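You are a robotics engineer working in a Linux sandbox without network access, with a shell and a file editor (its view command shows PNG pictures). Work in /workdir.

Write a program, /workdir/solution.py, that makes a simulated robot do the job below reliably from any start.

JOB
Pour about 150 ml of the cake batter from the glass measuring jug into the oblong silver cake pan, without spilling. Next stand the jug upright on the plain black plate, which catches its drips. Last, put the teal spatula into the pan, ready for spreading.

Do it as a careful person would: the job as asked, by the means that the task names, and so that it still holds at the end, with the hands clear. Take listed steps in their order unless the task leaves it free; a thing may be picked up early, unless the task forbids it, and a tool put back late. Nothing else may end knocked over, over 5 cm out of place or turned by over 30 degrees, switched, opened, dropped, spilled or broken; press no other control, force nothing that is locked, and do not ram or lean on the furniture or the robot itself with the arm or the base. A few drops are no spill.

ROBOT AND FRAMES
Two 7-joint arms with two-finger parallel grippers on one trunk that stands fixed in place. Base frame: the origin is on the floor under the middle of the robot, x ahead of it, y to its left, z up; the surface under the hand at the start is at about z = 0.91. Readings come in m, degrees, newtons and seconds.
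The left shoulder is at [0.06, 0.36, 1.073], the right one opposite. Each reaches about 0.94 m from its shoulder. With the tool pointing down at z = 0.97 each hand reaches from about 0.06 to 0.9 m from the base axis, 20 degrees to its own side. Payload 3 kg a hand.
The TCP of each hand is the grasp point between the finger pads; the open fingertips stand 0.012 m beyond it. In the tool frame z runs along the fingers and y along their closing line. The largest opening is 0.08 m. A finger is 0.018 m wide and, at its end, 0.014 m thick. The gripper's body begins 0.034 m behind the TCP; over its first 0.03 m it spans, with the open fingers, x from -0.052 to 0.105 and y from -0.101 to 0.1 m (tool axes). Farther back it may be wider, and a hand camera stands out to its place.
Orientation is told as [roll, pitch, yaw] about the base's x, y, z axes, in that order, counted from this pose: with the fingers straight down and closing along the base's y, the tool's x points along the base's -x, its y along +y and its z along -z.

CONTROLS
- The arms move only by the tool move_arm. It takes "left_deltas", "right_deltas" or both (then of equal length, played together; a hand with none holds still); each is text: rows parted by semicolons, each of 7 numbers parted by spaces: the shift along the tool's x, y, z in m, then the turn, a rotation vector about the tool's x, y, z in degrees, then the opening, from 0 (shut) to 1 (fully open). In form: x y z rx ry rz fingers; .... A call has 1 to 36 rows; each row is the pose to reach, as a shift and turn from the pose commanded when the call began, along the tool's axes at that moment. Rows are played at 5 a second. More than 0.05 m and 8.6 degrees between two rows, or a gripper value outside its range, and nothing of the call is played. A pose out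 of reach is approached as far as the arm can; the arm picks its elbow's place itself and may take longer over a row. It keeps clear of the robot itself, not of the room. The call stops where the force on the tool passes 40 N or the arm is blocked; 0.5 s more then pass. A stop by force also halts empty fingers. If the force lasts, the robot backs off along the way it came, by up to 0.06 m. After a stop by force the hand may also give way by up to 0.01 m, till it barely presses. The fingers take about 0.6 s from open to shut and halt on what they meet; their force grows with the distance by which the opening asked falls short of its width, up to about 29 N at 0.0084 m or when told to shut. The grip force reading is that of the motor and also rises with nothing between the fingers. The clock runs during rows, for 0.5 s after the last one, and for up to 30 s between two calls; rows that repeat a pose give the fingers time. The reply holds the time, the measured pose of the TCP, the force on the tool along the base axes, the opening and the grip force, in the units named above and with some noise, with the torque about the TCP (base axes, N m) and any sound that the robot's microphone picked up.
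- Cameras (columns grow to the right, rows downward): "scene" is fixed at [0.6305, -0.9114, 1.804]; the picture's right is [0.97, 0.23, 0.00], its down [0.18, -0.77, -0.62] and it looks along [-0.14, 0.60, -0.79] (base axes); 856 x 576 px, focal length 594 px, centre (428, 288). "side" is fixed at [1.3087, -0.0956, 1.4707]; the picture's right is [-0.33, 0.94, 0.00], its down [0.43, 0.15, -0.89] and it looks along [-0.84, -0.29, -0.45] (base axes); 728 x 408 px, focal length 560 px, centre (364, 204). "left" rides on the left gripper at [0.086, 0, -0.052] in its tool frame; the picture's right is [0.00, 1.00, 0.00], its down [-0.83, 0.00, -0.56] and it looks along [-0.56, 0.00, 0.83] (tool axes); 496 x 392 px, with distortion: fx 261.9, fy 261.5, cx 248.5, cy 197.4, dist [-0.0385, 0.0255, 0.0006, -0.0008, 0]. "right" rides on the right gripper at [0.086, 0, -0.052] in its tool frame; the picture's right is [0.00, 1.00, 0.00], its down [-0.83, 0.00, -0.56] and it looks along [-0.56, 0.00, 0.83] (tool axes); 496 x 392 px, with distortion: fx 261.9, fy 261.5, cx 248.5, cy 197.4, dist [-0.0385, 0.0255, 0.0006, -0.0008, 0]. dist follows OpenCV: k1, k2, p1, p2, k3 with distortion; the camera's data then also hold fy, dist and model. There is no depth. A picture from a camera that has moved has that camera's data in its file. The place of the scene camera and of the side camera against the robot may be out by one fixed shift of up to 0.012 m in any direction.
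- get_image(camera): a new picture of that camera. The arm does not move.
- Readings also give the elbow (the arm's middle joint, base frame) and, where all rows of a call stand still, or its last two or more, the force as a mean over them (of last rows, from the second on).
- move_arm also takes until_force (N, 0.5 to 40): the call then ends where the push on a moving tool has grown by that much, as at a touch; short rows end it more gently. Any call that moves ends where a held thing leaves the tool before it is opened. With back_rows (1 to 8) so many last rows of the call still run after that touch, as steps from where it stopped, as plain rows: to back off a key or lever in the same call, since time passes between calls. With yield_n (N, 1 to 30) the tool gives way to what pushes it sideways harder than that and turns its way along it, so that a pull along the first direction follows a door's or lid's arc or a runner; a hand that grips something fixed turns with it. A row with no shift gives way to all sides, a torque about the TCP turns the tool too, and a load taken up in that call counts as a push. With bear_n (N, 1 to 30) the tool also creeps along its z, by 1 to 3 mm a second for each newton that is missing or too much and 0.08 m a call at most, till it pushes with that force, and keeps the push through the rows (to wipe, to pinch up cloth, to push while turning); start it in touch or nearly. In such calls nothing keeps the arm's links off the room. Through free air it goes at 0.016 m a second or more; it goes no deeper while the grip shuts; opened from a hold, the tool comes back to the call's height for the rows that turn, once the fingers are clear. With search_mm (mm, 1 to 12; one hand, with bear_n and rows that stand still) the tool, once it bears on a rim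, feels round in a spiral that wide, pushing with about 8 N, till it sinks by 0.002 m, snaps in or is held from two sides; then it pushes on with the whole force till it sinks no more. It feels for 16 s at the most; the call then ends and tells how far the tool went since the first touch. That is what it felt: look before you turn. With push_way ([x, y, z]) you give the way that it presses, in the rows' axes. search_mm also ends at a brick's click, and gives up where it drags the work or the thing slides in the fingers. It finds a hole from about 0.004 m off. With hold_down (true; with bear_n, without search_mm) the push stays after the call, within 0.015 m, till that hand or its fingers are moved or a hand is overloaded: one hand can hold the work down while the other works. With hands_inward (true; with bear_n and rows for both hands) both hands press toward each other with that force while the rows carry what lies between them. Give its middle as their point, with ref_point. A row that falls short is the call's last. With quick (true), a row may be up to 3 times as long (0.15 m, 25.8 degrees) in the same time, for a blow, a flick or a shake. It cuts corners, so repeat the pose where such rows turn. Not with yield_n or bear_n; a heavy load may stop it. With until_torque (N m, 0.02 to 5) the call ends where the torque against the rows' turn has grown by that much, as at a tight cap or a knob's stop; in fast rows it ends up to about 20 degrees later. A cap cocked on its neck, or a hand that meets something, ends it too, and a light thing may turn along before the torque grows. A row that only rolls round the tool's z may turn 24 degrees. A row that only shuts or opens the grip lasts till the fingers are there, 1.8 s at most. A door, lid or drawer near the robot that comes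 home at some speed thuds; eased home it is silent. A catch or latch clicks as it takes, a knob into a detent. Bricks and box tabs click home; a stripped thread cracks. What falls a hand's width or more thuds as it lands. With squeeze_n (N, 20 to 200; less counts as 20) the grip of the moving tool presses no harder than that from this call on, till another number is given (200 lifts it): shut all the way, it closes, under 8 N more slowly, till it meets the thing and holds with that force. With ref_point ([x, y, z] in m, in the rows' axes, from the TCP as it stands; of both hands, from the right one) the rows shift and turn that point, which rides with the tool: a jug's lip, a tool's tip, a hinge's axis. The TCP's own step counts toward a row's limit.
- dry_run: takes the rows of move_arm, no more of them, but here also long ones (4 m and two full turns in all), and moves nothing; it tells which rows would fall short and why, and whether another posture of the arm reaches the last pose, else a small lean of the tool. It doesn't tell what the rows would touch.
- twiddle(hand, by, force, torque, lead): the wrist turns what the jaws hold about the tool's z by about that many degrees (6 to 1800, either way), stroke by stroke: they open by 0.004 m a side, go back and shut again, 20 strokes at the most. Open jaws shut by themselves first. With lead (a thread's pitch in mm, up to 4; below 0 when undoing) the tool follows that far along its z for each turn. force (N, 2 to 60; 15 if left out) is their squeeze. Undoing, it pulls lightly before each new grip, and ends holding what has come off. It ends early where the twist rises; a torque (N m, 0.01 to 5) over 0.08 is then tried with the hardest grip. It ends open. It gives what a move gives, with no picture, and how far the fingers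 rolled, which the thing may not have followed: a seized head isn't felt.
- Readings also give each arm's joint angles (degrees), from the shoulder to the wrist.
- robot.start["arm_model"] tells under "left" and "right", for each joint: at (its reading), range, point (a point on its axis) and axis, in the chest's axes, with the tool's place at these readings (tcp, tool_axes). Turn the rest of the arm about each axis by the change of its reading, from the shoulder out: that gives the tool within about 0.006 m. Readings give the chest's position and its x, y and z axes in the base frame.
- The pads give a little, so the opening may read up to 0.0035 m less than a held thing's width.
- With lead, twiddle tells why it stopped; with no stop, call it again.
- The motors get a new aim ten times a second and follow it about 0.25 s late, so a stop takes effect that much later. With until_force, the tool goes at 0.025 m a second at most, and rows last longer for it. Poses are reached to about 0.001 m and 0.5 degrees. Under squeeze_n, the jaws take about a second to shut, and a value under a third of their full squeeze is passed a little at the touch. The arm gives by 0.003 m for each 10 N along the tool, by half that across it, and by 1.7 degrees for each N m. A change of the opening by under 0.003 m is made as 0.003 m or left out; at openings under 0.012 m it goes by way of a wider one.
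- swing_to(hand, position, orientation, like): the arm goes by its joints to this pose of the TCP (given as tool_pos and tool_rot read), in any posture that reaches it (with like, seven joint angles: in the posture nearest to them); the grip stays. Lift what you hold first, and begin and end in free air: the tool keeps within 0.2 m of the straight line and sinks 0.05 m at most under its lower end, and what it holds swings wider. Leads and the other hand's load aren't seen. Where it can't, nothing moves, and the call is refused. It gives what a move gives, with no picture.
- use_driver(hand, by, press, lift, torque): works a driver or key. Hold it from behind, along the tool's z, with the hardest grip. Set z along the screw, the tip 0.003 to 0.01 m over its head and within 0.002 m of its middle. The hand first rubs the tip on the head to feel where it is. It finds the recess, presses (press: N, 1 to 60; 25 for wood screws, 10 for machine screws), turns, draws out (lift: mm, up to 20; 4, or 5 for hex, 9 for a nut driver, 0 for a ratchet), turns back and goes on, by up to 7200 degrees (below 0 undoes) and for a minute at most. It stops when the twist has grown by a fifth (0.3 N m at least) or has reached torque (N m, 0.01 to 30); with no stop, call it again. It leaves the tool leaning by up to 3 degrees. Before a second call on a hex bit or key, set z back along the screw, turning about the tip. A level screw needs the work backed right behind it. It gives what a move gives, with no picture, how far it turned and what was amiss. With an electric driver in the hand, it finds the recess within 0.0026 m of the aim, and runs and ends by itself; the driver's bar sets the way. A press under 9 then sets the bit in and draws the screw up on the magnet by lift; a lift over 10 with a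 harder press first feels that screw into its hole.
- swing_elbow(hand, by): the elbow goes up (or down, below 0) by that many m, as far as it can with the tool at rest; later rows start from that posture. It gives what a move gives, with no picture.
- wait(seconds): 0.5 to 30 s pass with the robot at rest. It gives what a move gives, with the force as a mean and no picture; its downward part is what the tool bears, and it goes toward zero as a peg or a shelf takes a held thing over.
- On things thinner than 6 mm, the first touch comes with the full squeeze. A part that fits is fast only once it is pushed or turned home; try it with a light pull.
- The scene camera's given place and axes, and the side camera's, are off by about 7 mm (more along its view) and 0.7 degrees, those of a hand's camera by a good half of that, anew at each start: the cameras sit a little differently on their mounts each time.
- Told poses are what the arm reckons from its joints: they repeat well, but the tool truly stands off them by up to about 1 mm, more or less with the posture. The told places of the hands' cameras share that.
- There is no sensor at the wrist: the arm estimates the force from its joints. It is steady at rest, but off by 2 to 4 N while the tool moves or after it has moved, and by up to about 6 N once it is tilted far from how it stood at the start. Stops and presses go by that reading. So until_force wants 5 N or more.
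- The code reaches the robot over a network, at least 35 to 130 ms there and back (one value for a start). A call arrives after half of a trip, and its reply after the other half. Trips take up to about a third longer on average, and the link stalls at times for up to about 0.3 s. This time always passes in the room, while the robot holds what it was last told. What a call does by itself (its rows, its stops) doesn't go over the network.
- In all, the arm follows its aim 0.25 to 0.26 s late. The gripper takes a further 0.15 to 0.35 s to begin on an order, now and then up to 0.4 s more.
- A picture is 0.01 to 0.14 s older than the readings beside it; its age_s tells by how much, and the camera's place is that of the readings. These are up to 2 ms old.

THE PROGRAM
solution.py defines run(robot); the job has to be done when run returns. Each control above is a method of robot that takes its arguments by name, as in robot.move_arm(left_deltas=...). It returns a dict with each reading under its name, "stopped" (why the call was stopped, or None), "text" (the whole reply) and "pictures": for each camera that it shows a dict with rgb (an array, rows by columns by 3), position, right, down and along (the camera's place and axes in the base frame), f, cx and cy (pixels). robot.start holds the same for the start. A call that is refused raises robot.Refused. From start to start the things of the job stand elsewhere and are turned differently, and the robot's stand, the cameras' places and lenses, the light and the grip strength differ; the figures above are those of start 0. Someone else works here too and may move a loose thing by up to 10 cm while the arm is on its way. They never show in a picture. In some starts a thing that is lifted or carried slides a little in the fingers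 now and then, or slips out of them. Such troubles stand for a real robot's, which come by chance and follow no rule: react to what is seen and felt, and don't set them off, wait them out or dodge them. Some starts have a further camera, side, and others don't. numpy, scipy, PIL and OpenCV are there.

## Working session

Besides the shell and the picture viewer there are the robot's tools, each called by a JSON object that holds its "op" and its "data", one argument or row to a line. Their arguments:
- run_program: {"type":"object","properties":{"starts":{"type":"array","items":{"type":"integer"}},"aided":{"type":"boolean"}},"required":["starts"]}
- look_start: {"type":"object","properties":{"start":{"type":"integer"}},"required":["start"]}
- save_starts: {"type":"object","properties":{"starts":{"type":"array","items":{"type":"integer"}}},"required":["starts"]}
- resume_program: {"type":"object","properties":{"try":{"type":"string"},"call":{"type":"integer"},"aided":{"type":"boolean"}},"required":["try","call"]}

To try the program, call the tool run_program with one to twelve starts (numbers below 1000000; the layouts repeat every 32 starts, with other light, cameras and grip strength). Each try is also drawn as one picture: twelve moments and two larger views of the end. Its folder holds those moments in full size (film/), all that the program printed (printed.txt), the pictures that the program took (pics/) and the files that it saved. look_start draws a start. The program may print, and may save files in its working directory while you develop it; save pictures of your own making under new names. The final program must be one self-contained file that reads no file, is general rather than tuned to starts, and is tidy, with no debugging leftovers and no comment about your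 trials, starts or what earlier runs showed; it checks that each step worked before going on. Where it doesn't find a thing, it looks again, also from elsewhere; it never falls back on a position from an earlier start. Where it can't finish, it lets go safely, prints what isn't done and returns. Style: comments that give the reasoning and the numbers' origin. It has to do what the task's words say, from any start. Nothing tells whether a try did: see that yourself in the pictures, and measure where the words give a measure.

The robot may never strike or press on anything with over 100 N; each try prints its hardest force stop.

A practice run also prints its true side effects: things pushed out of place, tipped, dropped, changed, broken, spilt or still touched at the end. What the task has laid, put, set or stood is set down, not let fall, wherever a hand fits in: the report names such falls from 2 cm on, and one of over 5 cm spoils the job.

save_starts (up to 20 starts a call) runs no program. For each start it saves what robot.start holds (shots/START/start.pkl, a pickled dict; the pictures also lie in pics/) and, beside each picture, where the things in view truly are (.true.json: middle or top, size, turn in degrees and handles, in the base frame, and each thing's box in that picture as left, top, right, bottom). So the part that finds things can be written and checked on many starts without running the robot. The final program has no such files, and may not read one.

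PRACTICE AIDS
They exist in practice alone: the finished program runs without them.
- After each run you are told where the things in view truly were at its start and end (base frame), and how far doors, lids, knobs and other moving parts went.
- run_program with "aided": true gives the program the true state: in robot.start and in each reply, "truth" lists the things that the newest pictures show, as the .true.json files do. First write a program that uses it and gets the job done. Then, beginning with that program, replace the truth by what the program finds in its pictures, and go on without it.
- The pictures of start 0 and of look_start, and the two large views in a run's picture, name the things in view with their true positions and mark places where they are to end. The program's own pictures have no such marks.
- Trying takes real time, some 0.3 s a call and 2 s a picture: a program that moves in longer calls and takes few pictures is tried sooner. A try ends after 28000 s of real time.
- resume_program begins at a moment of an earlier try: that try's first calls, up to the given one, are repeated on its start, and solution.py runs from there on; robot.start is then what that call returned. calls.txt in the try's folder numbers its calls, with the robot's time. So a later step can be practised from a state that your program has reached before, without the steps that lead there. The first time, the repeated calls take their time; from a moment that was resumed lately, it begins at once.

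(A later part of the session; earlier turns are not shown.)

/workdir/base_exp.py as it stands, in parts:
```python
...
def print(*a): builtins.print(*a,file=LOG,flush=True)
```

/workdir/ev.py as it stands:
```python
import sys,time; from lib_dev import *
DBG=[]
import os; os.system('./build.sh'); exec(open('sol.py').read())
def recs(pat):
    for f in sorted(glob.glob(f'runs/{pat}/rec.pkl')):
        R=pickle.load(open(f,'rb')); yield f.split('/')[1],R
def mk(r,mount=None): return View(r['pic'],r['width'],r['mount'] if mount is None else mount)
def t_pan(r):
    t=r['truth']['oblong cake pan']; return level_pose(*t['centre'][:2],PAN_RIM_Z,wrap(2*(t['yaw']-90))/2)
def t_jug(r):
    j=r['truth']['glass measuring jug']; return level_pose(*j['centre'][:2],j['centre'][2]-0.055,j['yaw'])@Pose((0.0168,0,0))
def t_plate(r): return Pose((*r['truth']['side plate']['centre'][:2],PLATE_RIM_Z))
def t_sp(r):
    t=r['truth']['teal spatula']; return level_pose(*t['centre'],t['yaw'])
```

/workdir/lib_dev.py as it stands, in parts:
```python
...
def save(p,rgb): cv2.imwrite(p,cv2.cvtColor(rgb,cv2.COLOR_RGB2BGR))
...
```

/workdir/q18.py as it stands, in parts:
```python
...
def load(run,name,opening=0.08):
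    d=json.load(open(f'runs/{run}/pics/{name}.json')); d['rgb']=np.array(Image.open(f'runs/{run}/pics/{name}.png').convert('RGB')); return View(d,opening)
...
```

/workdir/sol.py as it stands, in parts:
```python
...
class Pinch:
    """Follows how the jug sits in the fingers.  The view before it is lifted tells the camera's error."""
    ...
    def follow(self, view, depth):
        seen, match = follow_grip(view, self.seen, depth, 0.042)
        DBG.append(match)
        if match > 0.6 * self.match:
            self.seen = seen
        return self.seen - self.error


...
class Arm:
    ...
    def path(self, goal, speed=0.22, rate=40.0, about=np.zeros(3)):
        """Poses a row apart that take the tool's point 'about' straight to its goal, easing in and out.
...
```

{"op": "run_program", "data": {
  "starts": [91,61,82,64,65,66,67,68,69,70,71,72]
}}

```text
start 91: the program ran to its end; ended at 262 s after 253 calls; force stops 0; side effects: none; picture: runs/037_start91/film.png
truly, at the start (base frame, m): glass measuring jug middle [0.504, -0.446, 0.965], turned 72.0 degrees; oblong cake pan middle [0.615, -0.132, 0.953], turned 93.0 degrees; side plate middle [0.853, -0.425, 0.92], turned -100.0 degrees; teal spatula middle [0.364, -0.214, 0.915], turned -90.0 degrees; hand mixer speed slider middle [0.405, -0.642, 1.065], slid to 0.0 (shut 0.0, open 0.012); beater eject button middle [0.374, -0.645, 1.064], slid to -0.0 (shut 0.0, open 0.004); hand mixer middle [0.37, -0.654, 0.985], turned 95.0 degrees; milk pan middle [0.689, 0.165, 0.973], turned -135.0 degrees; measuring spoon middle [0.466, -0.728, 0.929], turned -65.0 degrees
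truly, at the end (base frame, m): glass measuring jug middle [0.837, -0.432, 0.971], turned 29.0 degrees; oblong cake pan middle [0.615, -0.132, 0.953], turned 93.0 degrees; side plate middle [0.853, -0.425, 0.92], turned -100.0 degrees; teal spatula middle [0.617, -0.123, 0.933], turned -154.0 degrees; far left burner knob middle [0.485, 0.369, 0.926], turned to 0.0 degrees (shut 0.0, open 200.0); far right burner knob middle [0.583, 0.369, 0.926], turned to 0.0 degrees (shut 0.0, open 200.0)
truly, parts that move: hand mixer speed slider slides from 0 (shut) to 12 (open) mm: 0 at the start, 0 to 0 on the way, 0 at the end; beater eject button slides from 0 (shut) to 4 (open) mm: -0 at the start, -0 to -0 on the way, -0 at the end; far left burner knob turns from 0 (shut) to 200 (open) degrees: 0 at the start, 0 to 0 on the way, 0 at the end; far right burner knob turns from 0 (shut) to 200 (open) degrees: 0 at the start, 0 to 0 on the way, 0 at the end; stand mixer whisk turns from 0 (shut) to 360 (open) degrees: 0 at the start, 0 to 0 on the way, 0 at the end; top peninsula drawer slides from 0 (shut) to 475 (open) mm: 0 at the start, 0 to 0 on the way, 0 at the end; oven temperature dial turns from 0 (shut) to 260 (open) degrees: 0 at the start, 0 to 0 on the way, 0 at the end; second peninsula drawer slides from 0 (shut) to 475 (open) mm: 0 at the start, 0 to 0 on the way, 0 at the end
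Trouble: the jug has slid too far in the fingers.
Poured 148 ml.
All done.

start 61: the program ran to its end; ended at 172 s after 172 calls; force stops 0; side effects: none; picture: runs/037_start61/film.png
truly, at the start (base frame, m): glass measuring jug middle [0.61, -0.418, 0.965], turned 90.0 degrees; oblong cake pan middle [0.665, -0.082, 0.953], turned 93.0 degrees; side plate middle [0.853, -0.409, 0.92], turned -125.0 degrees; teal spatula middle [0.417, -0.344, 0.915], turned 89.0 degrees; hand mixer speed slider middle [0.455, -0.592, 1.065], slid to 0.0 (shut 0.0, open 0.012); beater eject button middle [0.424, -0.595, 1.064], slid to -0.0 (shut 0.0, open 0.004); hand mixer middle [0.42, -0.604, 0.985], turned 95.0 degrees; measuring spoon middle [0.516, -0.678, 0.929], turned -65.0 degrees; stand mixer whisk middle [0.74, -0.797, 1.314], turned to 0.0 degrees (shut 0.0, open 360.0)
truly, at the end (base frame, m): glass measuring jug middle [0.836, -0.417, 0.971], turned 30.0 degrees; oblong cake pan middle [0.665, -0.082, 0.953], turned 93.0 degrees; side plate middle [0.853, -0.409, 0.92], turned -125.0 degrees; teal spatula middle [0.665, -0.09, 0.933], turned 159.0 degrees; far left burner knob middle [0.535, 0.419, 0.926], turned to 0.0 degrees (shut 0.0, open 200.0)
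truly, parts that move: hand mixer speed slider slides from 0 (shut) to 12 (open) mm: 0 at the start, 0 to 0 on the way, 0 at the end; beater eject button slides from 0 (shut) to 4 (open) mm: -0 at the start, -0 to -0 on the way, -0 at the end; stand mixer whisk turns from 0 (shut) to 360 (open) degrees: 0 at the start, 0 to 0 on the way, 0 at the end; far left burner knob turns from 0 (shut) to 200 (open) degrees: 0 at the start, 0 to 0 on the way, 0 at the end; top peninsula drawer slides from 0 (shut) to 475 (open) mm: 0 at the start, 0 to 0 on the way, 0 at the end; oven temperature dial turns from 0 (shut) to 260 (open) degrees: 0 at the start, 0 to 0 on the way, 0 at the end; second peninsula drawer slides from 0 (shut) to 475 (open) mm: 0 at the start, 0 to 0 on the way, 0 at the end
Poured 150 ml.
All done.

start 82: the program ran to its end; ended at 191 s after 164 calls; force stops 0; side effects: none; picture: runs/037_start82/film.png
truly, at the start (base frame, m): glass measuring jug middle [0.577, -0.456, 0.965], turned -45.0 degrees; oblong cake pan middle [0.615, -0.132, 0.953], turned 93.0 degrees; side plate middle [0.853, -0.438, 0.92], turned 129.0 degrees; teal spatula middle [0.364, -0.307, 0.915], turned 87.0 degrees; hand mixer speed slider middle [0.405, -0.642, 1.065], slid to 0.0 (shut 0.0, open 0.012); beater eject button middle [0.374, -0.645, 1.064], slid to -0.0 (shut 0.0, open 0.004); milk pan middle [0.689, 0.165, 0.973], turned -135.0 degrees; hand mixer middle [0.37, -0.654, 0.985], turned 95.0 degrees
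truly, at the end (base frame, m): glass measuring jug middle [0.834, -0.447, 0.971], turned 28.0 degrees; oblong cake pan middle [0.615, -0.132, 0.953], turned 93.0 degrees; side plate middle [0.853, -0.438, 0.92], turned 129.0 degrees; teal spatula middle [0.62, -0.141, 0.933], turned 160.0 degrees; far left burner knob middle [0.485, 0.369, 0.926], turned to 0.0 degrees (shut 0.0, open 200.0); far right burner knob middle [0.583, 0.369, 0.926], turned to 0.0 degrees (shut 0.0, open 200.0)
truly, parts that move: hand mixer speed slider slides from 0 (shut) to 12 (open) mm: 0 at the start, 0 to 0 on the way, 0 at the end; beater eject button slides from 0 (shut) to 4 (open) mm: -0 at the start, -0 to -0 on the way, -0 at the end; far left burner knob turns from 0 (shut) to 200 (open) degrees: 0 at the start, 0 to 0 on the way, 0 at the end; far right burner knob turns from 0 (shut) to 200 (open) degrees: 0 at the start, 0 to 0 on the way, 0 at the end; stand mixer whisk turns from 0 (shut) to 360 (open) degrees: 0 at the start, 0 to 0 on the way, 0 at the end; top peninsula drawer slides from 0 (shut) to 475 (open) mm: 0 at the start, 0 to 0 on the way, 0 at the end; second peninsula drawer slides from 0 (shut) to 475 (open) mm: 0 at the start, 0 to 0 on the way, 0 at the end
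Poured 149 ml.
All done.

start 64: the program ran to its end; ended at 157 s after 153 calls; force stops 0; side effects: none; picture: runs/037_start64/film.png
truly, at the start (base frame, m): glass measuring jug middle [0.545, -0.444, 0.965], turned -96.0 degrees; oblong cake pan middle [0.615, -0.182, 0.953], turned 93.0 degrees; side plate middle [0.738, -0.484, 0.92], turned -96.0 degrees; teal spatula middle [0.367, -0.444, 0.915], turned 89.0 degrees; beater eject button middle [0.374, -0.695, 1.064], slid to -0.0 (shut 0.0, open 0.004); hand mixer speed slider middle [0.405, -0.692, 1.065], slid to 0.0 (shut 0.0, open 0.012); hand mixer middle [0.37, -0.704, 0.985], turned 95.0 degrees
truly, at the end (base frame, m): glass measuring jug middle [0.723, -0.493, 0.971], turned 23.0 degrees; oblong cake pan middle [0.615, -0.182, 0.953], turned 93.0 degrees; side plate middle [0.738, -0.484, 0.92], turned -96.0 degrees; teal spatula middle [0.619, -0.19, 0.933], turned 160.0 degrees; far left burner knob middle [0.485, 0.319, 0.926], turned to 0.0 degrees (shut 0.0, open 200.0); far right burner knob middle [0.583, 0.319, 0.926], turned to 0.0 degrees (shut 0.0, open 200.0)
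truly, parts that move: beater eject button slides from 0 (shut) to 4 (open) mm: -0 at the start, -0 to -0 on the way, -0 at the end; hand mixer speed slider slides from 0 (shut) to 12 (open) mm: 0 at the start, 0 to 0 on the way, 0 at the end; far left burner knob turns from 0 (shut) to 200 (open) degrees: 0 at the start, 0 to 0 on the way, 0 at the end; far right burner knob turns from 0 (shut) to 200 (open) degrees: 0 at the start, 0 to 0 on the way, 0 at the end; top peninsula drawer slides from 0 (shut) to 475 (open) mm: 0 at the start, 0 to 0 on the way, 0 at the end; second peninsula drawer slides from 0 (shut) to 475 (open) mm: 0 at the start, 0 to 0 on the way, 0 at the end; oven temperature dial turns from 0 (shut) to 260 (open) degrees: 0 at the start, 0 to 0 on the way, 0 at the end; stand mixer whisk turns from 0 (shut) to 360 (open) degrees: 0 at the start, 0 to 0 on the way, 0 at the end
Poured 150 ml.
All done.

start 65: the program ran to its end; ended at 159 s after 154 calls; force stops 0; side effects: none; picture: runs/037_start65/film.png
truly, at the start (base frame, m): glass measuring jug middle [0.637, -0.557, 0.965], turned -83.0 degrees; oblong cake pan middle [0.665, -0.182, 0.953], turned 93.0 degrees; side plate middle [0.868, -0.487, 0.92], turned -174.0 degrees; teal spatula middle [0.413, -0.464, 0.915], turned -93.0 degrees; beater eject button middle [0.424, -0.695, 1.064], slid to -0.0 (shut 0.0, open 0.004); hand mixer speed slider middle [0.455, -0.693, 1.065], slid to 0.0 (shut 0.0, open 0.012); hand mixer middle [0.42, -0.704, 0.985], turned 94.0 degrees
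truly, at the end (base frame, m): glass measuring jug middle [0.853, -0.496, 0.971], turned 25.0 degrees; oblong cake pan middle [0.665, -0.182, 0.953], turned 93.0 degrees; side plate middle [0.868, -0.487, 0.92], turned -174.0 degrees; teal spatula middle [0.669, -0.171, 0.933], turned -154.0 degrees; far left burner knob middle [0.535, 0.319, 0.926], turned to 0.0 degrees (shut 0.0, open 200.0)
truly, parts that move: beater eject button slides from 0 (shut) to 4 (open) mm: -0 at the start, -0 to -0 on the way, -0 at the end; hand mixer speed slider slides from 0 (shut) to 12 (open) mm: 0 at the start, 0 to 0 on the way, 0 at the end; far left burner knob turns from 0 (shut) to 200 (open) degrees: 0 at the start, 0 to 0 on the way, 0 at the end; stand mixer whisk turns from 0 (shut) to 360 (open) degrees: 0 at the start, 0 to 0 on the way, 0 at the end; top peninsula drawer slides from 0 (shut) to 475 (open) mm: 0 at the start, 0 to 0 on the way, 0 at the end; oven temperature dial turns from 0 (shut) to 260 (open) degrees: 0 at the start, 0 to 0 on the way, 0 at the end; second peninsula drawer slides from 0 (shut) to 475 (open) mm: 0 at the start, 0 to 0 on the way, 0 at the end
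Poured 151 ml.
All done.

start 66: the program ran to its end; ended at 172 s after 178 calls; force stops 0; side effects: none; picture: runs/037_start66/film.png
truly, at the start (base frame, m): glass measuring jug middle [0.719, -0.412, 0.965], turned 105.0 degrees; oblong cake pan middle [0.715, -0.082, 0.953], turned 93.0 degrees; side plate middle [0.953, -0.427, 0.92], turned -107.0 degrees; teal spatula middle [0.465, -0.331, 0.915], turned -90.0 degrees; beater eject button middle [0.474, -0.595, 1.064], slid to -0.0 (shut 0.0, open 0.004); hand mixer speed slider middle [0.505, -0.592, 1.065], slid to 0.0 (shut 0.0, open 0.012); hand mixer middle [0.47, -0.604, 0.985], turned 95.0 degrees; milk pan middle [0.789, 0.215, 0.973], turned -135.0 degrees
truly, at the end (base frame, m): glass measuring jug middle [0.924, -0.436, 0.971], turned 29.0 degrees; oblong cake pan middle [0.715, -0.082, 0.953], turned 93.0 degrees; side plate middle [0.953, -0.427, 0.92], turned -107.0 degrees; teal spatula middle [0.718, -0.072, 0.933], turned -154.0 degrees
truly, parts that move: beater eject button slides from 0 (shut) to 4 (open) mm: -0 at the start, -0 to -0 on the way, -0 at the end; hand mixer speed slider slides from 0 (shut) to 12 (open) mm: 0 at the start, 0 to 0 on the way, 0 at the end; stand mixer whisk turns from 0 (shut) to 360 (open) degrees: 0 at the start, 0 to 0 on the way, 0 at the end; top peninsula drawer slides from 0 (shut) to 475 (open) mm: 0 at the start, 0 to 0 on the way, 0 at the end; second peninsula drawer slides from 0 (shut) to 475 (open) mm: 0 at the start, 0 to 0 on the way, 0 at the end; oven temperature dial turns from 0 (shut) to 260 (open) degrees: 0 at the start, 0 to 0 on the way, 0 at the end
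Poured 149 ml.
All done.

start 67: the program ran to its end; ended at 160 s after 154 calls; force stops 0; side effects: none; picture: runs/037_start67/film.png
truly, at the start (base frame, m): glass measuring jug middle [0.605, -0.456, 0.965], turned -91.0 degrees; oblong cake pan middle [0.665, -0.132, 0.953], turned 93.0 degrees; side plate middle [0.888, -0.506, 0.92], turned -98.0 degrees; teal spatula middle [0.417, -0.394, 0.915], turned 89.0 degrees; beater eject button middle [0.424, -0.645, 1.064], slid to -0.0 (shut 0.0, open 0.004); hand mixer speed slider middle [0.455, -0.642, 1.065], slid to 0.0 (shut 0.0, open 0.012); hand mixer middle [0.42, -0.654, 0.985], turned 95.0 degrees; milk pan middle [0.739, 0.165, 0.973], turned -135.0 degrees
truly, at the end (base frame, m): glass measuring jug middle [0.874, -0.512, 0.971], turned 24.0 degrees; oblong cake pan middle [0.665, -0.132, 0.953], turned 93.0 degrees; side plate middle [0.888, -0.506, 0.92], turned -98.0 degrees; teal spatula middle [0.667, -0.141, 0.933], turned 160.0 degrees
truly, parts that move: beater eject button slides from 0 (shut) to 4 (open) mm: -0 at the start, -0 to -0 on the way, -0 at the end; hand mixer speed slider slides from 0 (shut) to 12 (open) mm: 0 at the start, 0 to 0 on the way, 0 at the end; far left burner knob turns from 0 (shut) to 200 (open) degrees: 0 at the start, 0 to 0 on the way, 0 at the end; stand mixer whisk turns from 0 (shut) to 360 (open) degrees: 0 at the start, 0 to 0 on the way, 0 at the end; oven temperature dial turns from 0 (shut) to 260 (open) degrees: 0 at the start, 0 to 0 on the way, 0 at the end; top peninsula drawer slides from 0 (shut) to 475 (open) mm: 0 at the start, 0 to 0 on the way, 0 at the end; second peninsula drawer slides from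 0 (shut) to 475 (open) mm: 0 at the start, 0 to 0 on the way, 0 at the end
Poured 151 ml.
All done.

start 68: the program ran to its end; ended at 158 s after 159 calls; force stops 0; side effects: none; picture: runs/037_start68/film.png
truly, at the start (base frame, m): glass measuring jug middle [0.586, -0.487, 0.965], turned 177.0 degrees; oblong cake pan middle [0.615, -0.082, 0.953], turned 93.0 degrees; side plate middle [0.833, -0.475, 0.92], turned 85.0 degrees; teal spatula middle [0.367, -0.345, 0.915], turned 89.0 degrees; hand mixer speed slider middle [0.405, -0.593, 1.065], slid to 0.0 (shut 0.0, open 0.012); beater eject button middle [0.374, -0.595, 1.064], slid to -0.0 (shut 0.0, open 0.004); hand mixer middle [0.37, -0.604, 0.985], turned 94.0 degrees; measuring spoon middle [0.466, -0.679, 0.929], turned -65.0 degrees; ornate teaspoon middle [0.455, -0.741, 0.931], turned -25.0 degrees; large measuring cup middle [0.573, -0.703, 0.942], turned 60.0 degrees; leaf-patterned plate middle [0.536, -0.722, 0.922], turned 100.0 degrees; clear bowl cover middle [0.69, -0.791, 1.142], turned 90.0 degrees; stand mixer whisk middle [0.69, -0.797, 1.314], turned to 0.0 degrees (shut 0.0, open 360.0); steel beater middle [0.455, -0.728, 0.942], turned 11.0 degrees; steel beater middle [0.49, -0.742, 0.946], turned 94.0 degrees
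truly, at the end (base frame, m): glass measuring jug middle [0.821, -0.462, 0.971], turned -42.0 degrees; oblong cake pan middle [0.615, -0.082, 0.953], turned 93.0 degrees; side plate middle [0.833, -0.475, 0.92], turned 85.0 degrees; teal spatula middle [0.619, -0.092, 0.933], turned 160.0 degrees
truly, parts that move: hand mixer speed slider slides from 0 (shut) to 12 (open) mm: 0 at the start, 0 to 0 on the way, 0 at the end; beater eject button slides from 0 (shut) to 4 (open) mm: -0 at the start, -0 to -0 on the way, -0 at the end; stand mixer whisk turns from 0 (shut) to 360 (open) degrees: 0 at the start, 0 to 0 on the way, 0 at the end; far right burner knob turns from 0 (shut) to 200 (open) degrees: 0 at the start, 0 to 0 on the way, 0 at the end; top peninsula drawer slides from 0 (shut) to 475 (open) mm: 0 at the start, 0 to 0 on the way, 0 at the end; second peninsula drawer slides from 0 (shut) to 475 (open) mm: 0 at the start, 0 to 0 on the way, 0 at the end
Poured 147 ml.
All done.

start 69: the program ran to its end; ended at 160 s after 168 calls; force stops 0; side effects: none; picture: runs/037_start69/film.png
truly, at the start (base frame, m): glass measuring jug middle [0.594, -0.364, 0.965], turned -125.0 degrees; oblong cake pan middle [0.665, -0.082, 0.953], turned 93.0 degrees; side plate middle [0.868, -0.389, 0.92], turned -177.0 degrees; teal spatula middle [0.417, -0.344, 0.915], turned 89.0 degrees; beater eject button middle [0.424, -0.595, 1.064], slid to -0.0 (shut 0.0, open 0.004); hand mixer speed slider middle [0.455, -0.592, 1.065], slid to 0.0 (shut 0.0, open 0.012); hand mixer middle [0.42, -0.604, 0.985], turned 95.0 degrees; measuring spoon middle [0.516, -0.678, 0.929], turned -65.0 degrees; milk pan middle [0.739, 0.215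, 0.973], turned -135.0 degrees
truly, at the end (base frame, m): glass measuring jug middle [0.855, -0.379, 0.971], turned -36.0 degrees; oblong cake pan middle [0.665, -0.082, 0.953], turned 93.0 degrees; side plate middle [0.868, -0.389, 0.92], turned -177.0 degrees; teal spatula middle [0.669, -0.092, 0.933], turned 160.0 degrees; far left burner knob middle [0.535, 0.419, 0.926], turned to 0.0 degrees (shut 0.0, open 200.0)
truly, parts that move: beater eject button slides from 0 (shut) to 4 (open) mm: -0 at the start, -0 to -0 on the way, -0 at the end; hand mixer speed slider slides from 0 (shut) to 12 (open) mm: 0 at the start, 0 to 0 on the way, 0 at the end; far left burner knob turns from 0 (shut) to 200 (open) degrees: 0 at the start, 0 to 0 on the way, 0 at the end; stand mixer whisk turns from 0 (shut) to 360 (open) degrees: 0 at the start, 0 to 0 on the way, 0 at the end; far right burner knob turns from 0 (shut) to 200 (open) degrees: 0 at the start, 0 to 0 on the way, 0 at the end; near right burner knob turns from 0 (shut) to 200 (open) degrees: 0 at the start, 0 to 0 on the way, 0 at the end; top peninsula drawer slides from 0 (shut) to 475 (open) mm: 0 at the start, 0 to 0 on the way, 0 at the end; second peninsula drawer slides from 0 (shut) to 475 (open) mm: 0 at the start, 0 to 0 on the way, 0 at the end
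Poured 152 ml.
All done.

start 70: the program ran to its end; ended at 242 s after 221 calls; force stops 0; side effects: none; picture: runs/037_start70/film.png
truly, at the start (base frame, m): glass measuring jug middle [0.537, -0.442, 0.965], turned 105.0 degrees; oblong cake pan middle [0.615, -0.132, 0.953], turned 93.0 degrees; side plate middle [0.809, -0.454, 0.92], turned 124.0 degrees; teal spatula middle [0.367, -0.394, 0.915], turned 89.0 degrees; hand mixer speed slider middle [0.405, -0.642, 1.065], slid to 0.0 (shut 0.0, open 0.012); beater eject button middle [0.374, -0.645, 1.064], slid to -0.0 (shut 0.0, open 0.004); hand mixer middle [0.37, -0.654, 0.985], turned 95.0 degrees; stand mixer whisk middle [0.69, -0.847, 1.314], turned to 0.0 degrees (shut 0.0, open 360.0); measuring spoon middle [0.466, -0.728, 0.929], turned -65.0 degrees; clear bowl cover middle [0.69, -0.841, 1.142], turned 90.0 degrees; large measuring cup middle [0.574, -0.753, 0.942], turned 61.0 degrees
truly, at the end (base frame, m): glass measuring jug middle [0.792, -0.463, 0.971], turned 27.0 degrees; oblong cake pan middle [0.615, -0.132, 0.953], turned 93.0 degrees; side plate middle [0.809, -0.454, 0.92], turned 124.0 degrees; teal spatula middle [0.619, -0.141, 0.933], turned 160.0 degrees
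truly, parts that move: hand mixer speed slider slides from 0 (shut) to 12 (open) mm: 0 at the start, 0 to 0 on the way, 0 at the end; beater eject button slides from 0 (shut) to 4 (open) mm: -0 at the start, -0 to -0 on the way, -0 at the end; stand mixer whisk turns from 0 (shut) to 360 (open) degrees: 0 at the start, 0 to 0 on the way, 0 at the end; far right burner knob turns from 0 (shut) to 200 (open) degrees: 0 at the start, 0 to 0 on the way, 0 at the end; top peninsula drawer slides from 0 (shut) to 475 (open) mm: 0 at the start, 0 to 0 on the way, 0 at the end; oven temperature dial turns from 0 (shut) to 260 (open) degrees: 0 at the start, 0 to 0 on the way, 0 at the end; second peninsula drawer slides from 0 (shut) to 475 (open) mm: 0 at the start, 0 to 0 on the way, 0 at the end
Trouble: the jug has slid too far in the fingers.
Poured 149 ml.
All done.

start 71: the program ran to its end; ended at 221 s after 218 calls; force stops 0; side effects: none; picture: runs/037_start71/film.png
truly, at the start (base frame, m): glass measuring jug middle [0.57, -0.464, 0.965], turned -89.0 degrees; oblong cake pan middle [0.665, -0.132, 0.953], turned 93.0 degrees; side plate middle [0.782, -0.524, 0.92], turned 77.0 degrees; teal spatula middle [0.418, -0.412, 0.915], turned 88.0 degrees; beater eject button middle [0.424, -0.645, 1.064], slid to -0.0 (shut 0.0, open 0.004); hand mixer speed slider middle [0.455, -0.642, 1.065], slid to 0.0 (shut 0.0, open 0.012); hand mixer middle [0.42, -0.654, 0.985], turned 95.0 degrees; measuring spoon middle [0.516, -0.728, 0.929], turned -65.0 degrees; ornate teaspoon middle [0.505, -0.791, 0.931], turned -25.0 degrees; small measuring cup middle [0.338, -0.796, 0.931], turned 68.0 degrees; steel beater middle [0.505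, -0.778, 0.942], turned 11.0 degrees
truly, at the end (base frame, m): glass measuring jug middle [0.764, -0.53, 0.971], turned 21.0 degrees; oblong cake pan middle [0.665, -0.132, 0.953], turned 93.0 degrees; side plate middle [0.782, -0.524, 0.92], turned 77.0 degrees; teal spatula middle [0.667, -0.122, 0.933], turned 171.0 degrees; far left burner knob middle [0.535, 0.369, 0.926], turned to 0.0 degrees (shut 0.0, open 200.0)
truly, parts that move: beater eject button slides from 0 (shut) to 4 (open) mm: -0 at the start, -0 to -0 on the way, -0 at the end; hand mixer speed slider slides from 0 (shut) to 12 (open) mm: 0 at the start, 0 to 0 on the way, 0 at the end; far left burner knob turns from 0 (shut) to 200 (open) degrees: 0 at the start, 0 to 0 on the way, 0 at the end; stand mixer whisk turns from 0 (shut) to 360 (open) degrees: 0 at the start, 0 to 0 on the way, 0 at the end; top peninsula drawer slides from 0 (shut) to 475 (open) mm: 0 at the start, 0 to 0 on the way, 0 at the end; second peninsula drawer slides from 0 (shut) to 475 (open) mm: 0 at the start, 0 to 0 on the way, 0 at the end
Trouble: the jug has slid too far in the fingers.
Poured 149 ml.
All done.

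start 72: the program ran to its end; ended at 182 s after 166 calls; force stops 0; side effects: none; picture: runs/037_start72/film.png
truly, at the start (base frame, m): glass measuring jug middle [0.66, -0.518, 0.965], turned 90.0 degrees; oblong cake pan middle [0.715, -0.182, 0.953], turned 93.0 degrees; side plate middle [0.883, -0.477, 0.92], turned -156.0 degrees; teal spatula middle [0.467, -0.444, 0.915], turned 89.0 degrees; hand mixer speed slider middle [0.505, -0.692, 1.065], slid to 0.0 (shut 0.0, open 0.012); hand mixer middle [0.47, -0.704, 0.985], turned 95.0 degrees
truly, at the end (base frame, m): glass measuring jug middle [0.866, -0.483, 0.971], turned 26.0 degrees; oblong cake pan middle [0.715, -0.182, 0.953], turned 93.0 degrees; side plate middle [0.883, -0.477, 0.92], turned -156.0 degrees; teal spatula middle [0.718, -0.19, 0.933], turned 160.0 degrees; far left burner knob middle [0.585, 0.319, 0.926], turned to 0.0 degrees (shut 0.0, open 200.0)
truly, parts that move: hand mixer speed slider slides from 0 (shut) to 12 (open) mm: 0 at the start, 0 to 0 on the way, 0 at the end; far left burner knob turns from 0 (shut) to 200 (open) degrees: 0 at the start, 0 to 0 on the way, 0 at the end; stand mixer whisk turns from 0 (shut) to 360 (open) degrees: 0 at the start, 0 to 0 on the way, 0 at the end; top peninsula drawer slides from 0 (shut) to 475 (open) mm: 0 at the start, 0 to 0 on the way, 0 at the end; oven temperature dial turns from 0 (shut) to 260 (open) degrees: 0 at the start, 0 to 0 on the way, 0 at the end; second peninsula drawer slides from 0 (shut) to 475 (open) mm: 0 at the start, 0 to 0 on the way, 0 at the end
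Poured 150 ml.
All done.
```

```bash
cd /workdir && python3 - <<'EOF'
from PIL import Image, ImageDraw
import numpy as np, glob
S=[91,61,82,64,65,66,67,68,69,70,71,72]; ims=[]
for s in S:
    f=sorted(glob.glob(f'runs/037_start{s}/pics/*_right.png'))[-1]
    im=Image.open(f).convert('RGB').resize((372,294),Image.LANCZOS); ImageDraw.Draw(im).text((4,4),str(s),fill='yellow'); ims.append(np.array(im))
Image.fromarray(np.vstack([np.hstack(ims[i:i+4]) for i in (0,4,8)])).save('pics/v.png')
ims=[]
for s in S:
    f=sorted(glob.glob(f'runs/037_start{s}/film/*.png'))[-1]
    im=Image.open(f).convert('RGB').resize((400,270),Image.LANCZOS); ImageDraw.Draw(im).text((4,4),str(s),fill='yellow'); ims.append(np.array(im))
Image.fromarray(np.vstack([np.hstack(ims[i:i+4]) for i in (0,4,8)])).save('pics/v2.png')
EOF
cat > q24.py <<'EOF'
from q18 import *
import glob,os
for s in (91,70,71):
    run=f'037_start{s}'; names=[os.path.basename(f)[:-4] for f in sorted(glob.glob(f'runs/{run}/pics/*_right.png'))][1:22]
    vs=[load(run,n,0.004) for n in names]
    k=min(range(len(vs)),key=lambda i:(vs[i].tool.p[2]>0.995,i))
    P=max((Pinch(vs[k],b,0.04) for b in (34,-34)),key=lambda P:P.match); print(run,names[k],round(P.match,2))
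    for n,v in list(zip(names,vs))[k+1:k+9]:
        seat=P.follow(v,0.04); print('  ',n,v.tool.p.round(3),'slide %.1f bearing %.1f twist %.1f match %.2f'%(1000*seat[1],seat[0],seat[2],DBG[-1]))
EOF
python3 q24.py
```

```text
037_start91 040_right 0.59
   042_right [ 0.466 -0.464  1.004] slide 18.2 bearing -34.8 twist 2.3 match 0.53
   045_right [ 0.464 -0.462  1.004] slide 14.9 bearing -32.9 twist 1.1 match 0.54
   048_right [ 0.465 -0.463  1.003] slide 14.7 bearing -33.1 twist 0.8 match 0.54
   050_right [ 0.463 -0.466  1.015] slide 16.1 bearing -33.5 twist 1.0 match 0.51
   065_right [ 0.697 -0.44   1.278] slide 16.1 bearing -33.5 twist 1.0 match 0.05
   069_right [ 0.606 -0.157  1.308] slide 16.1 bearing -33.5 twist 1.0 match 0.02
   076_right [ 0.696 -0.441  1.279] slide 16.1 bearing -33.5 twist 1.0 match 0.06
   082_right [ 0.698 -0.44   1.279] slide 16.1 bearing -33.5 twist 1.0 match 0.05
037_start70 033_right 0.66
   035_right [ 0.515 -0.477  1.003] slide 1.0 bearing -33.9 twist 0.4 match 0.67
   038_right [ 0.514 -0.476  1.105] slide 28.0 bearing -34.8 twist 0.4 match 0.64
   041_right [ 0.514 -0.477  1.105] slide 28.1 bearing -34.7 twist 0.4 match 0.62
   043_right [ 0.512 -0.48   1.105] slide 28.1 bearing -34.7 twist 0.5 match 0.64
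   046_right [ 0.512 -0.479  1.03 ] slide 28.1 bearing -34.7 twist 0.4 match 0.66
   060_right [ 0.696 -0.44   1.278] slide 28.1 bearing -34.7 twist 0.4 match 0.03
   064_right [ 0.607 -0.157  1.309] slide 28.1 bearing -34.7 twist 0.4 match 0.02
   071_right [ 0.697 -0.441  1.278] slide 28.1 bearing -34.7 twist 0.4 match 0.03
037_start71 033_right 0.65
   035_right [ 0.599 -0.435  1.004] slide 20.5 bearing -37.1 twist 2.0 match 0.67
   039_right [ 0.601 -0.436  1.003] slide 11.3 bearing -34.9 twist -0.1 match 0.62
   041_right [ 0.6   -0.435  0.999] slide 10.9 bearing -34.8 twist -0.1 match 0.60
   043_right [ 0.6   -0.435  1.011] slide 11.4 bearing -35.1 twist -0.3 match 0.62
   057_right [ 0.698 -0.439  1.278] slide 11.4 bearing -35.1 twist -0.3 match 0.08
   062_right [ 0.608 -0.157  1.309] slide 11.4 bearing -35.1 twist -0.3 match 0.14
   068_right [ 0.697 -0.441  1.277] slide 11.4 bearing -35.1 twist -0.3 match 0.06
   075_right [ 0.698 -0.44   1.279] slide 11.4 bearing -35.1 twist -0.3 match 0.06
```

View /workdir/pics/v.png

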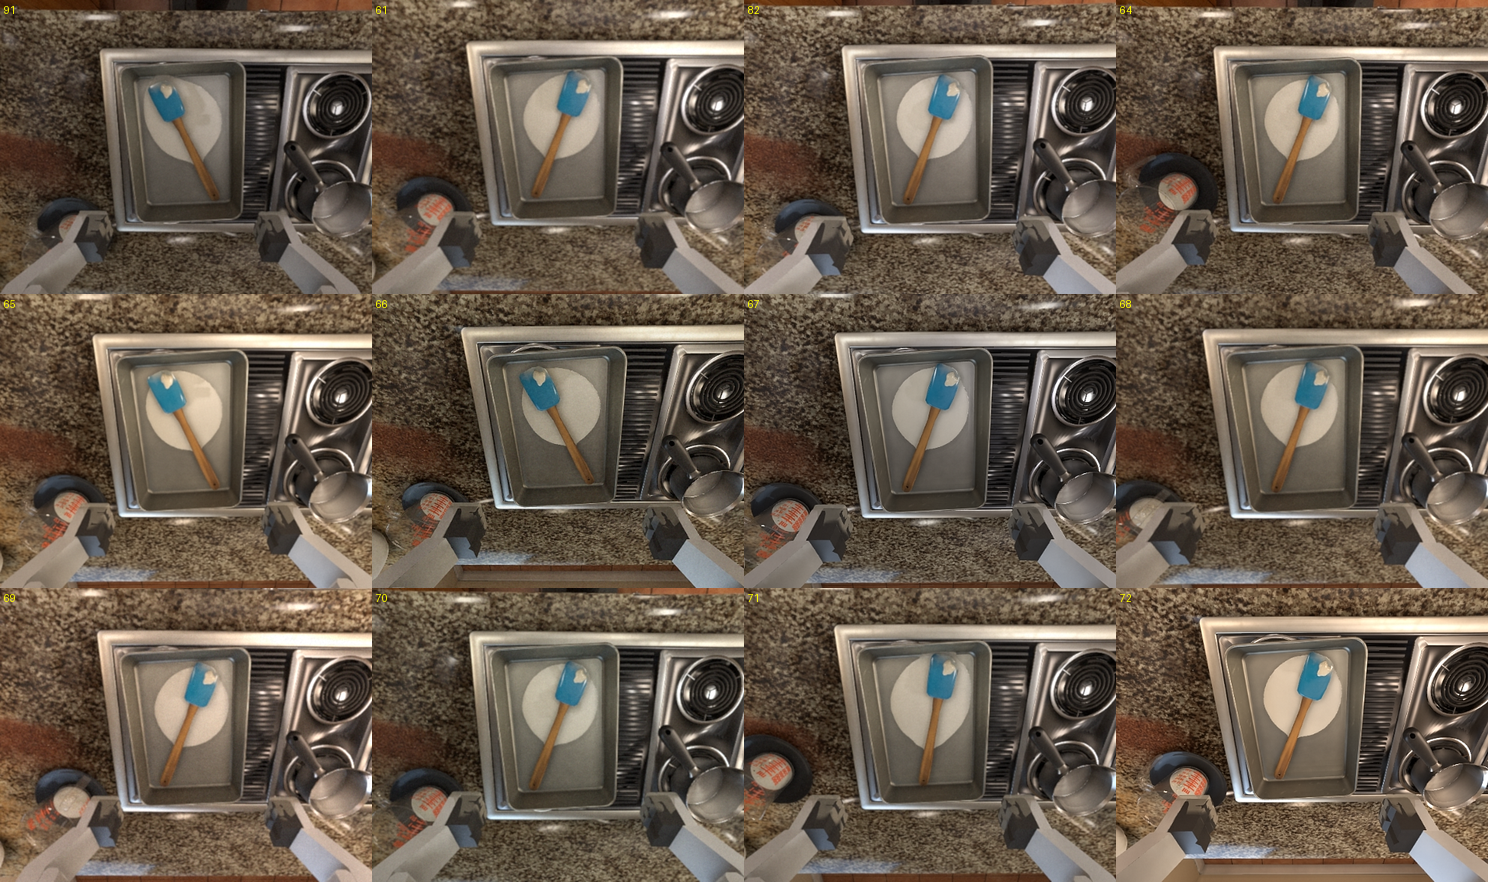

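View /workdir/pics/v2.png

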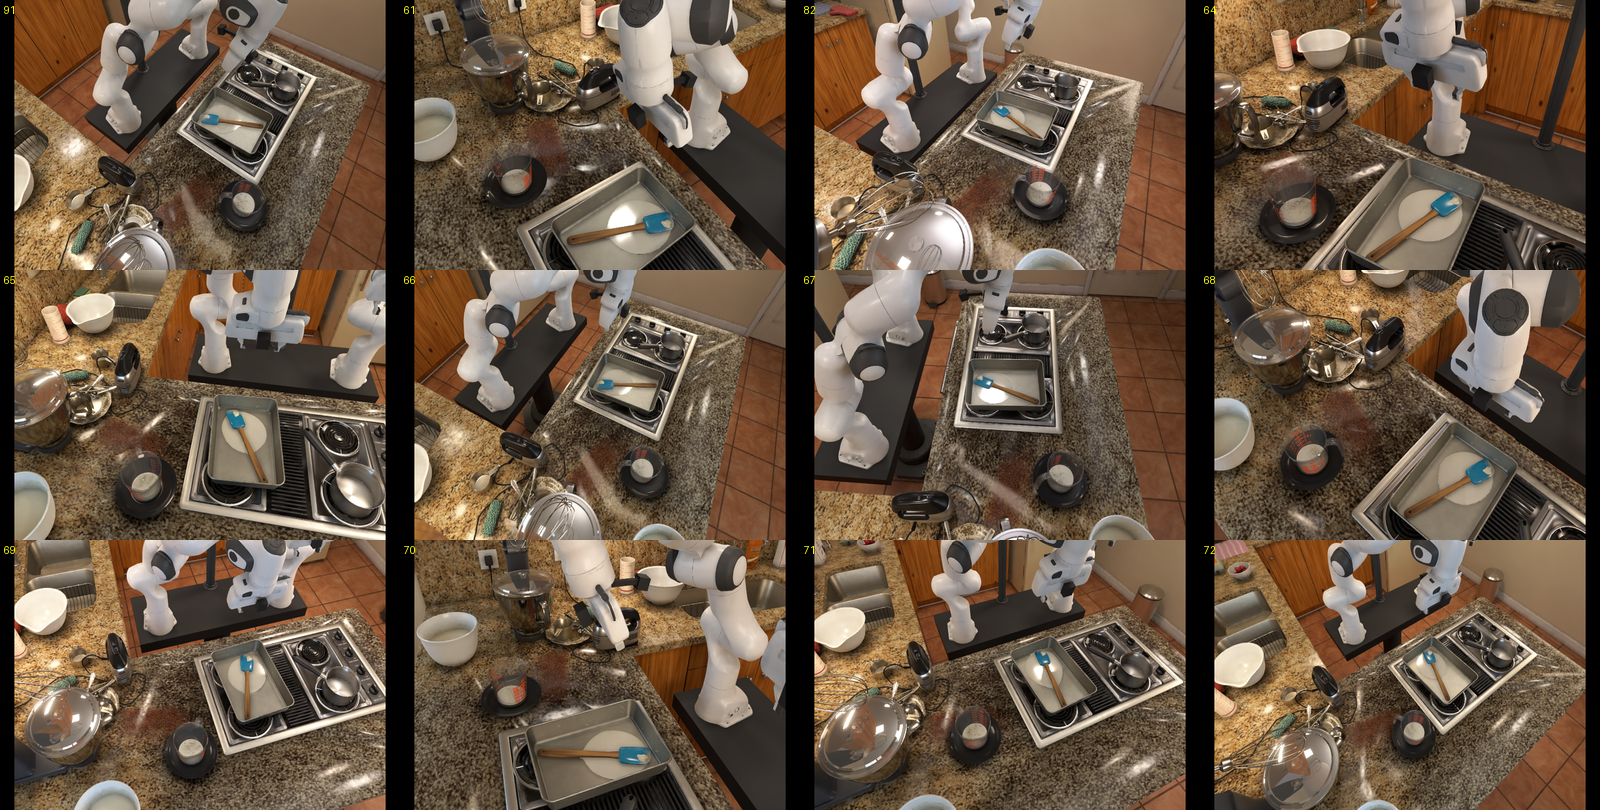

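```bash
cd /workdir && python3 - <<'EOF'
from PIL import Image, ImageDraw
import numpy as np, glob
rows=[]
for s,names in ((91,('040','042','045')),(71,('033','035','039'))):
    rows.append(np.hstack([np.array(Image.open(f'runs/037_start{s}/pics/{n}_right.png').convert('RGB')) for n in names]))
Image.fromarray(np.vstack(rows)).save('pics/v.png')
EOF
cat > q25.py <<'EOF'
from q18 import *
import glob,os
for s in (91,71,70,61,66):
    run=f'037_start{s}'; names=[os.path.basename(f)[:-4] for f in sorted(glob.glob(f'runs/{run}/pics/*_right.png'))][1:]
    vs=[load(run,n,0.004) for n in names]
    ks=[i for i in range(len(vs)) if vs[i].tool.p[2]<0.995 and i+1<len(vs) and abs(vs[i+1].tool.p[2]-1.003)<0.004]
    k=ks[-1]
    P=max((Pinch(vs[k],b,0.04) for b in (34,-34)),key=lambda P:P.match); print(run,names[k],round(P.match,2),end=' ')
    for n,v in list(zip(names,vs))[k+1:k+4]:
        seat=P.follow(v,0.04); print('| %.1f (%.2f)'%(1000*seat[1],DBG[-1]),end=' ')
    print()
EOF
python3 q25.py
```

```text
037_start91 108_right 0.59 | 0.8 (0.61) | 0.8 (0.60) | 1.0 (0.59) 
037_start71 101_right 0.67 | 1.1 (0.73) | 1.2 (0.71) | 1.2 (0.65) 
037_start70 103_right 0.66 | 0.9 (0.66) | 0.8 (0.68) | 1.0 (0.70) 
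037_start61 039_right 0.78 | 0.8 (0.69) | 1.0 (0.76) | 1.1 (0.75) 
037_start66 047_right 0.71 | 0.8 (0.65) | 0.8 (0.68) | 0.8 (0.72) 
```

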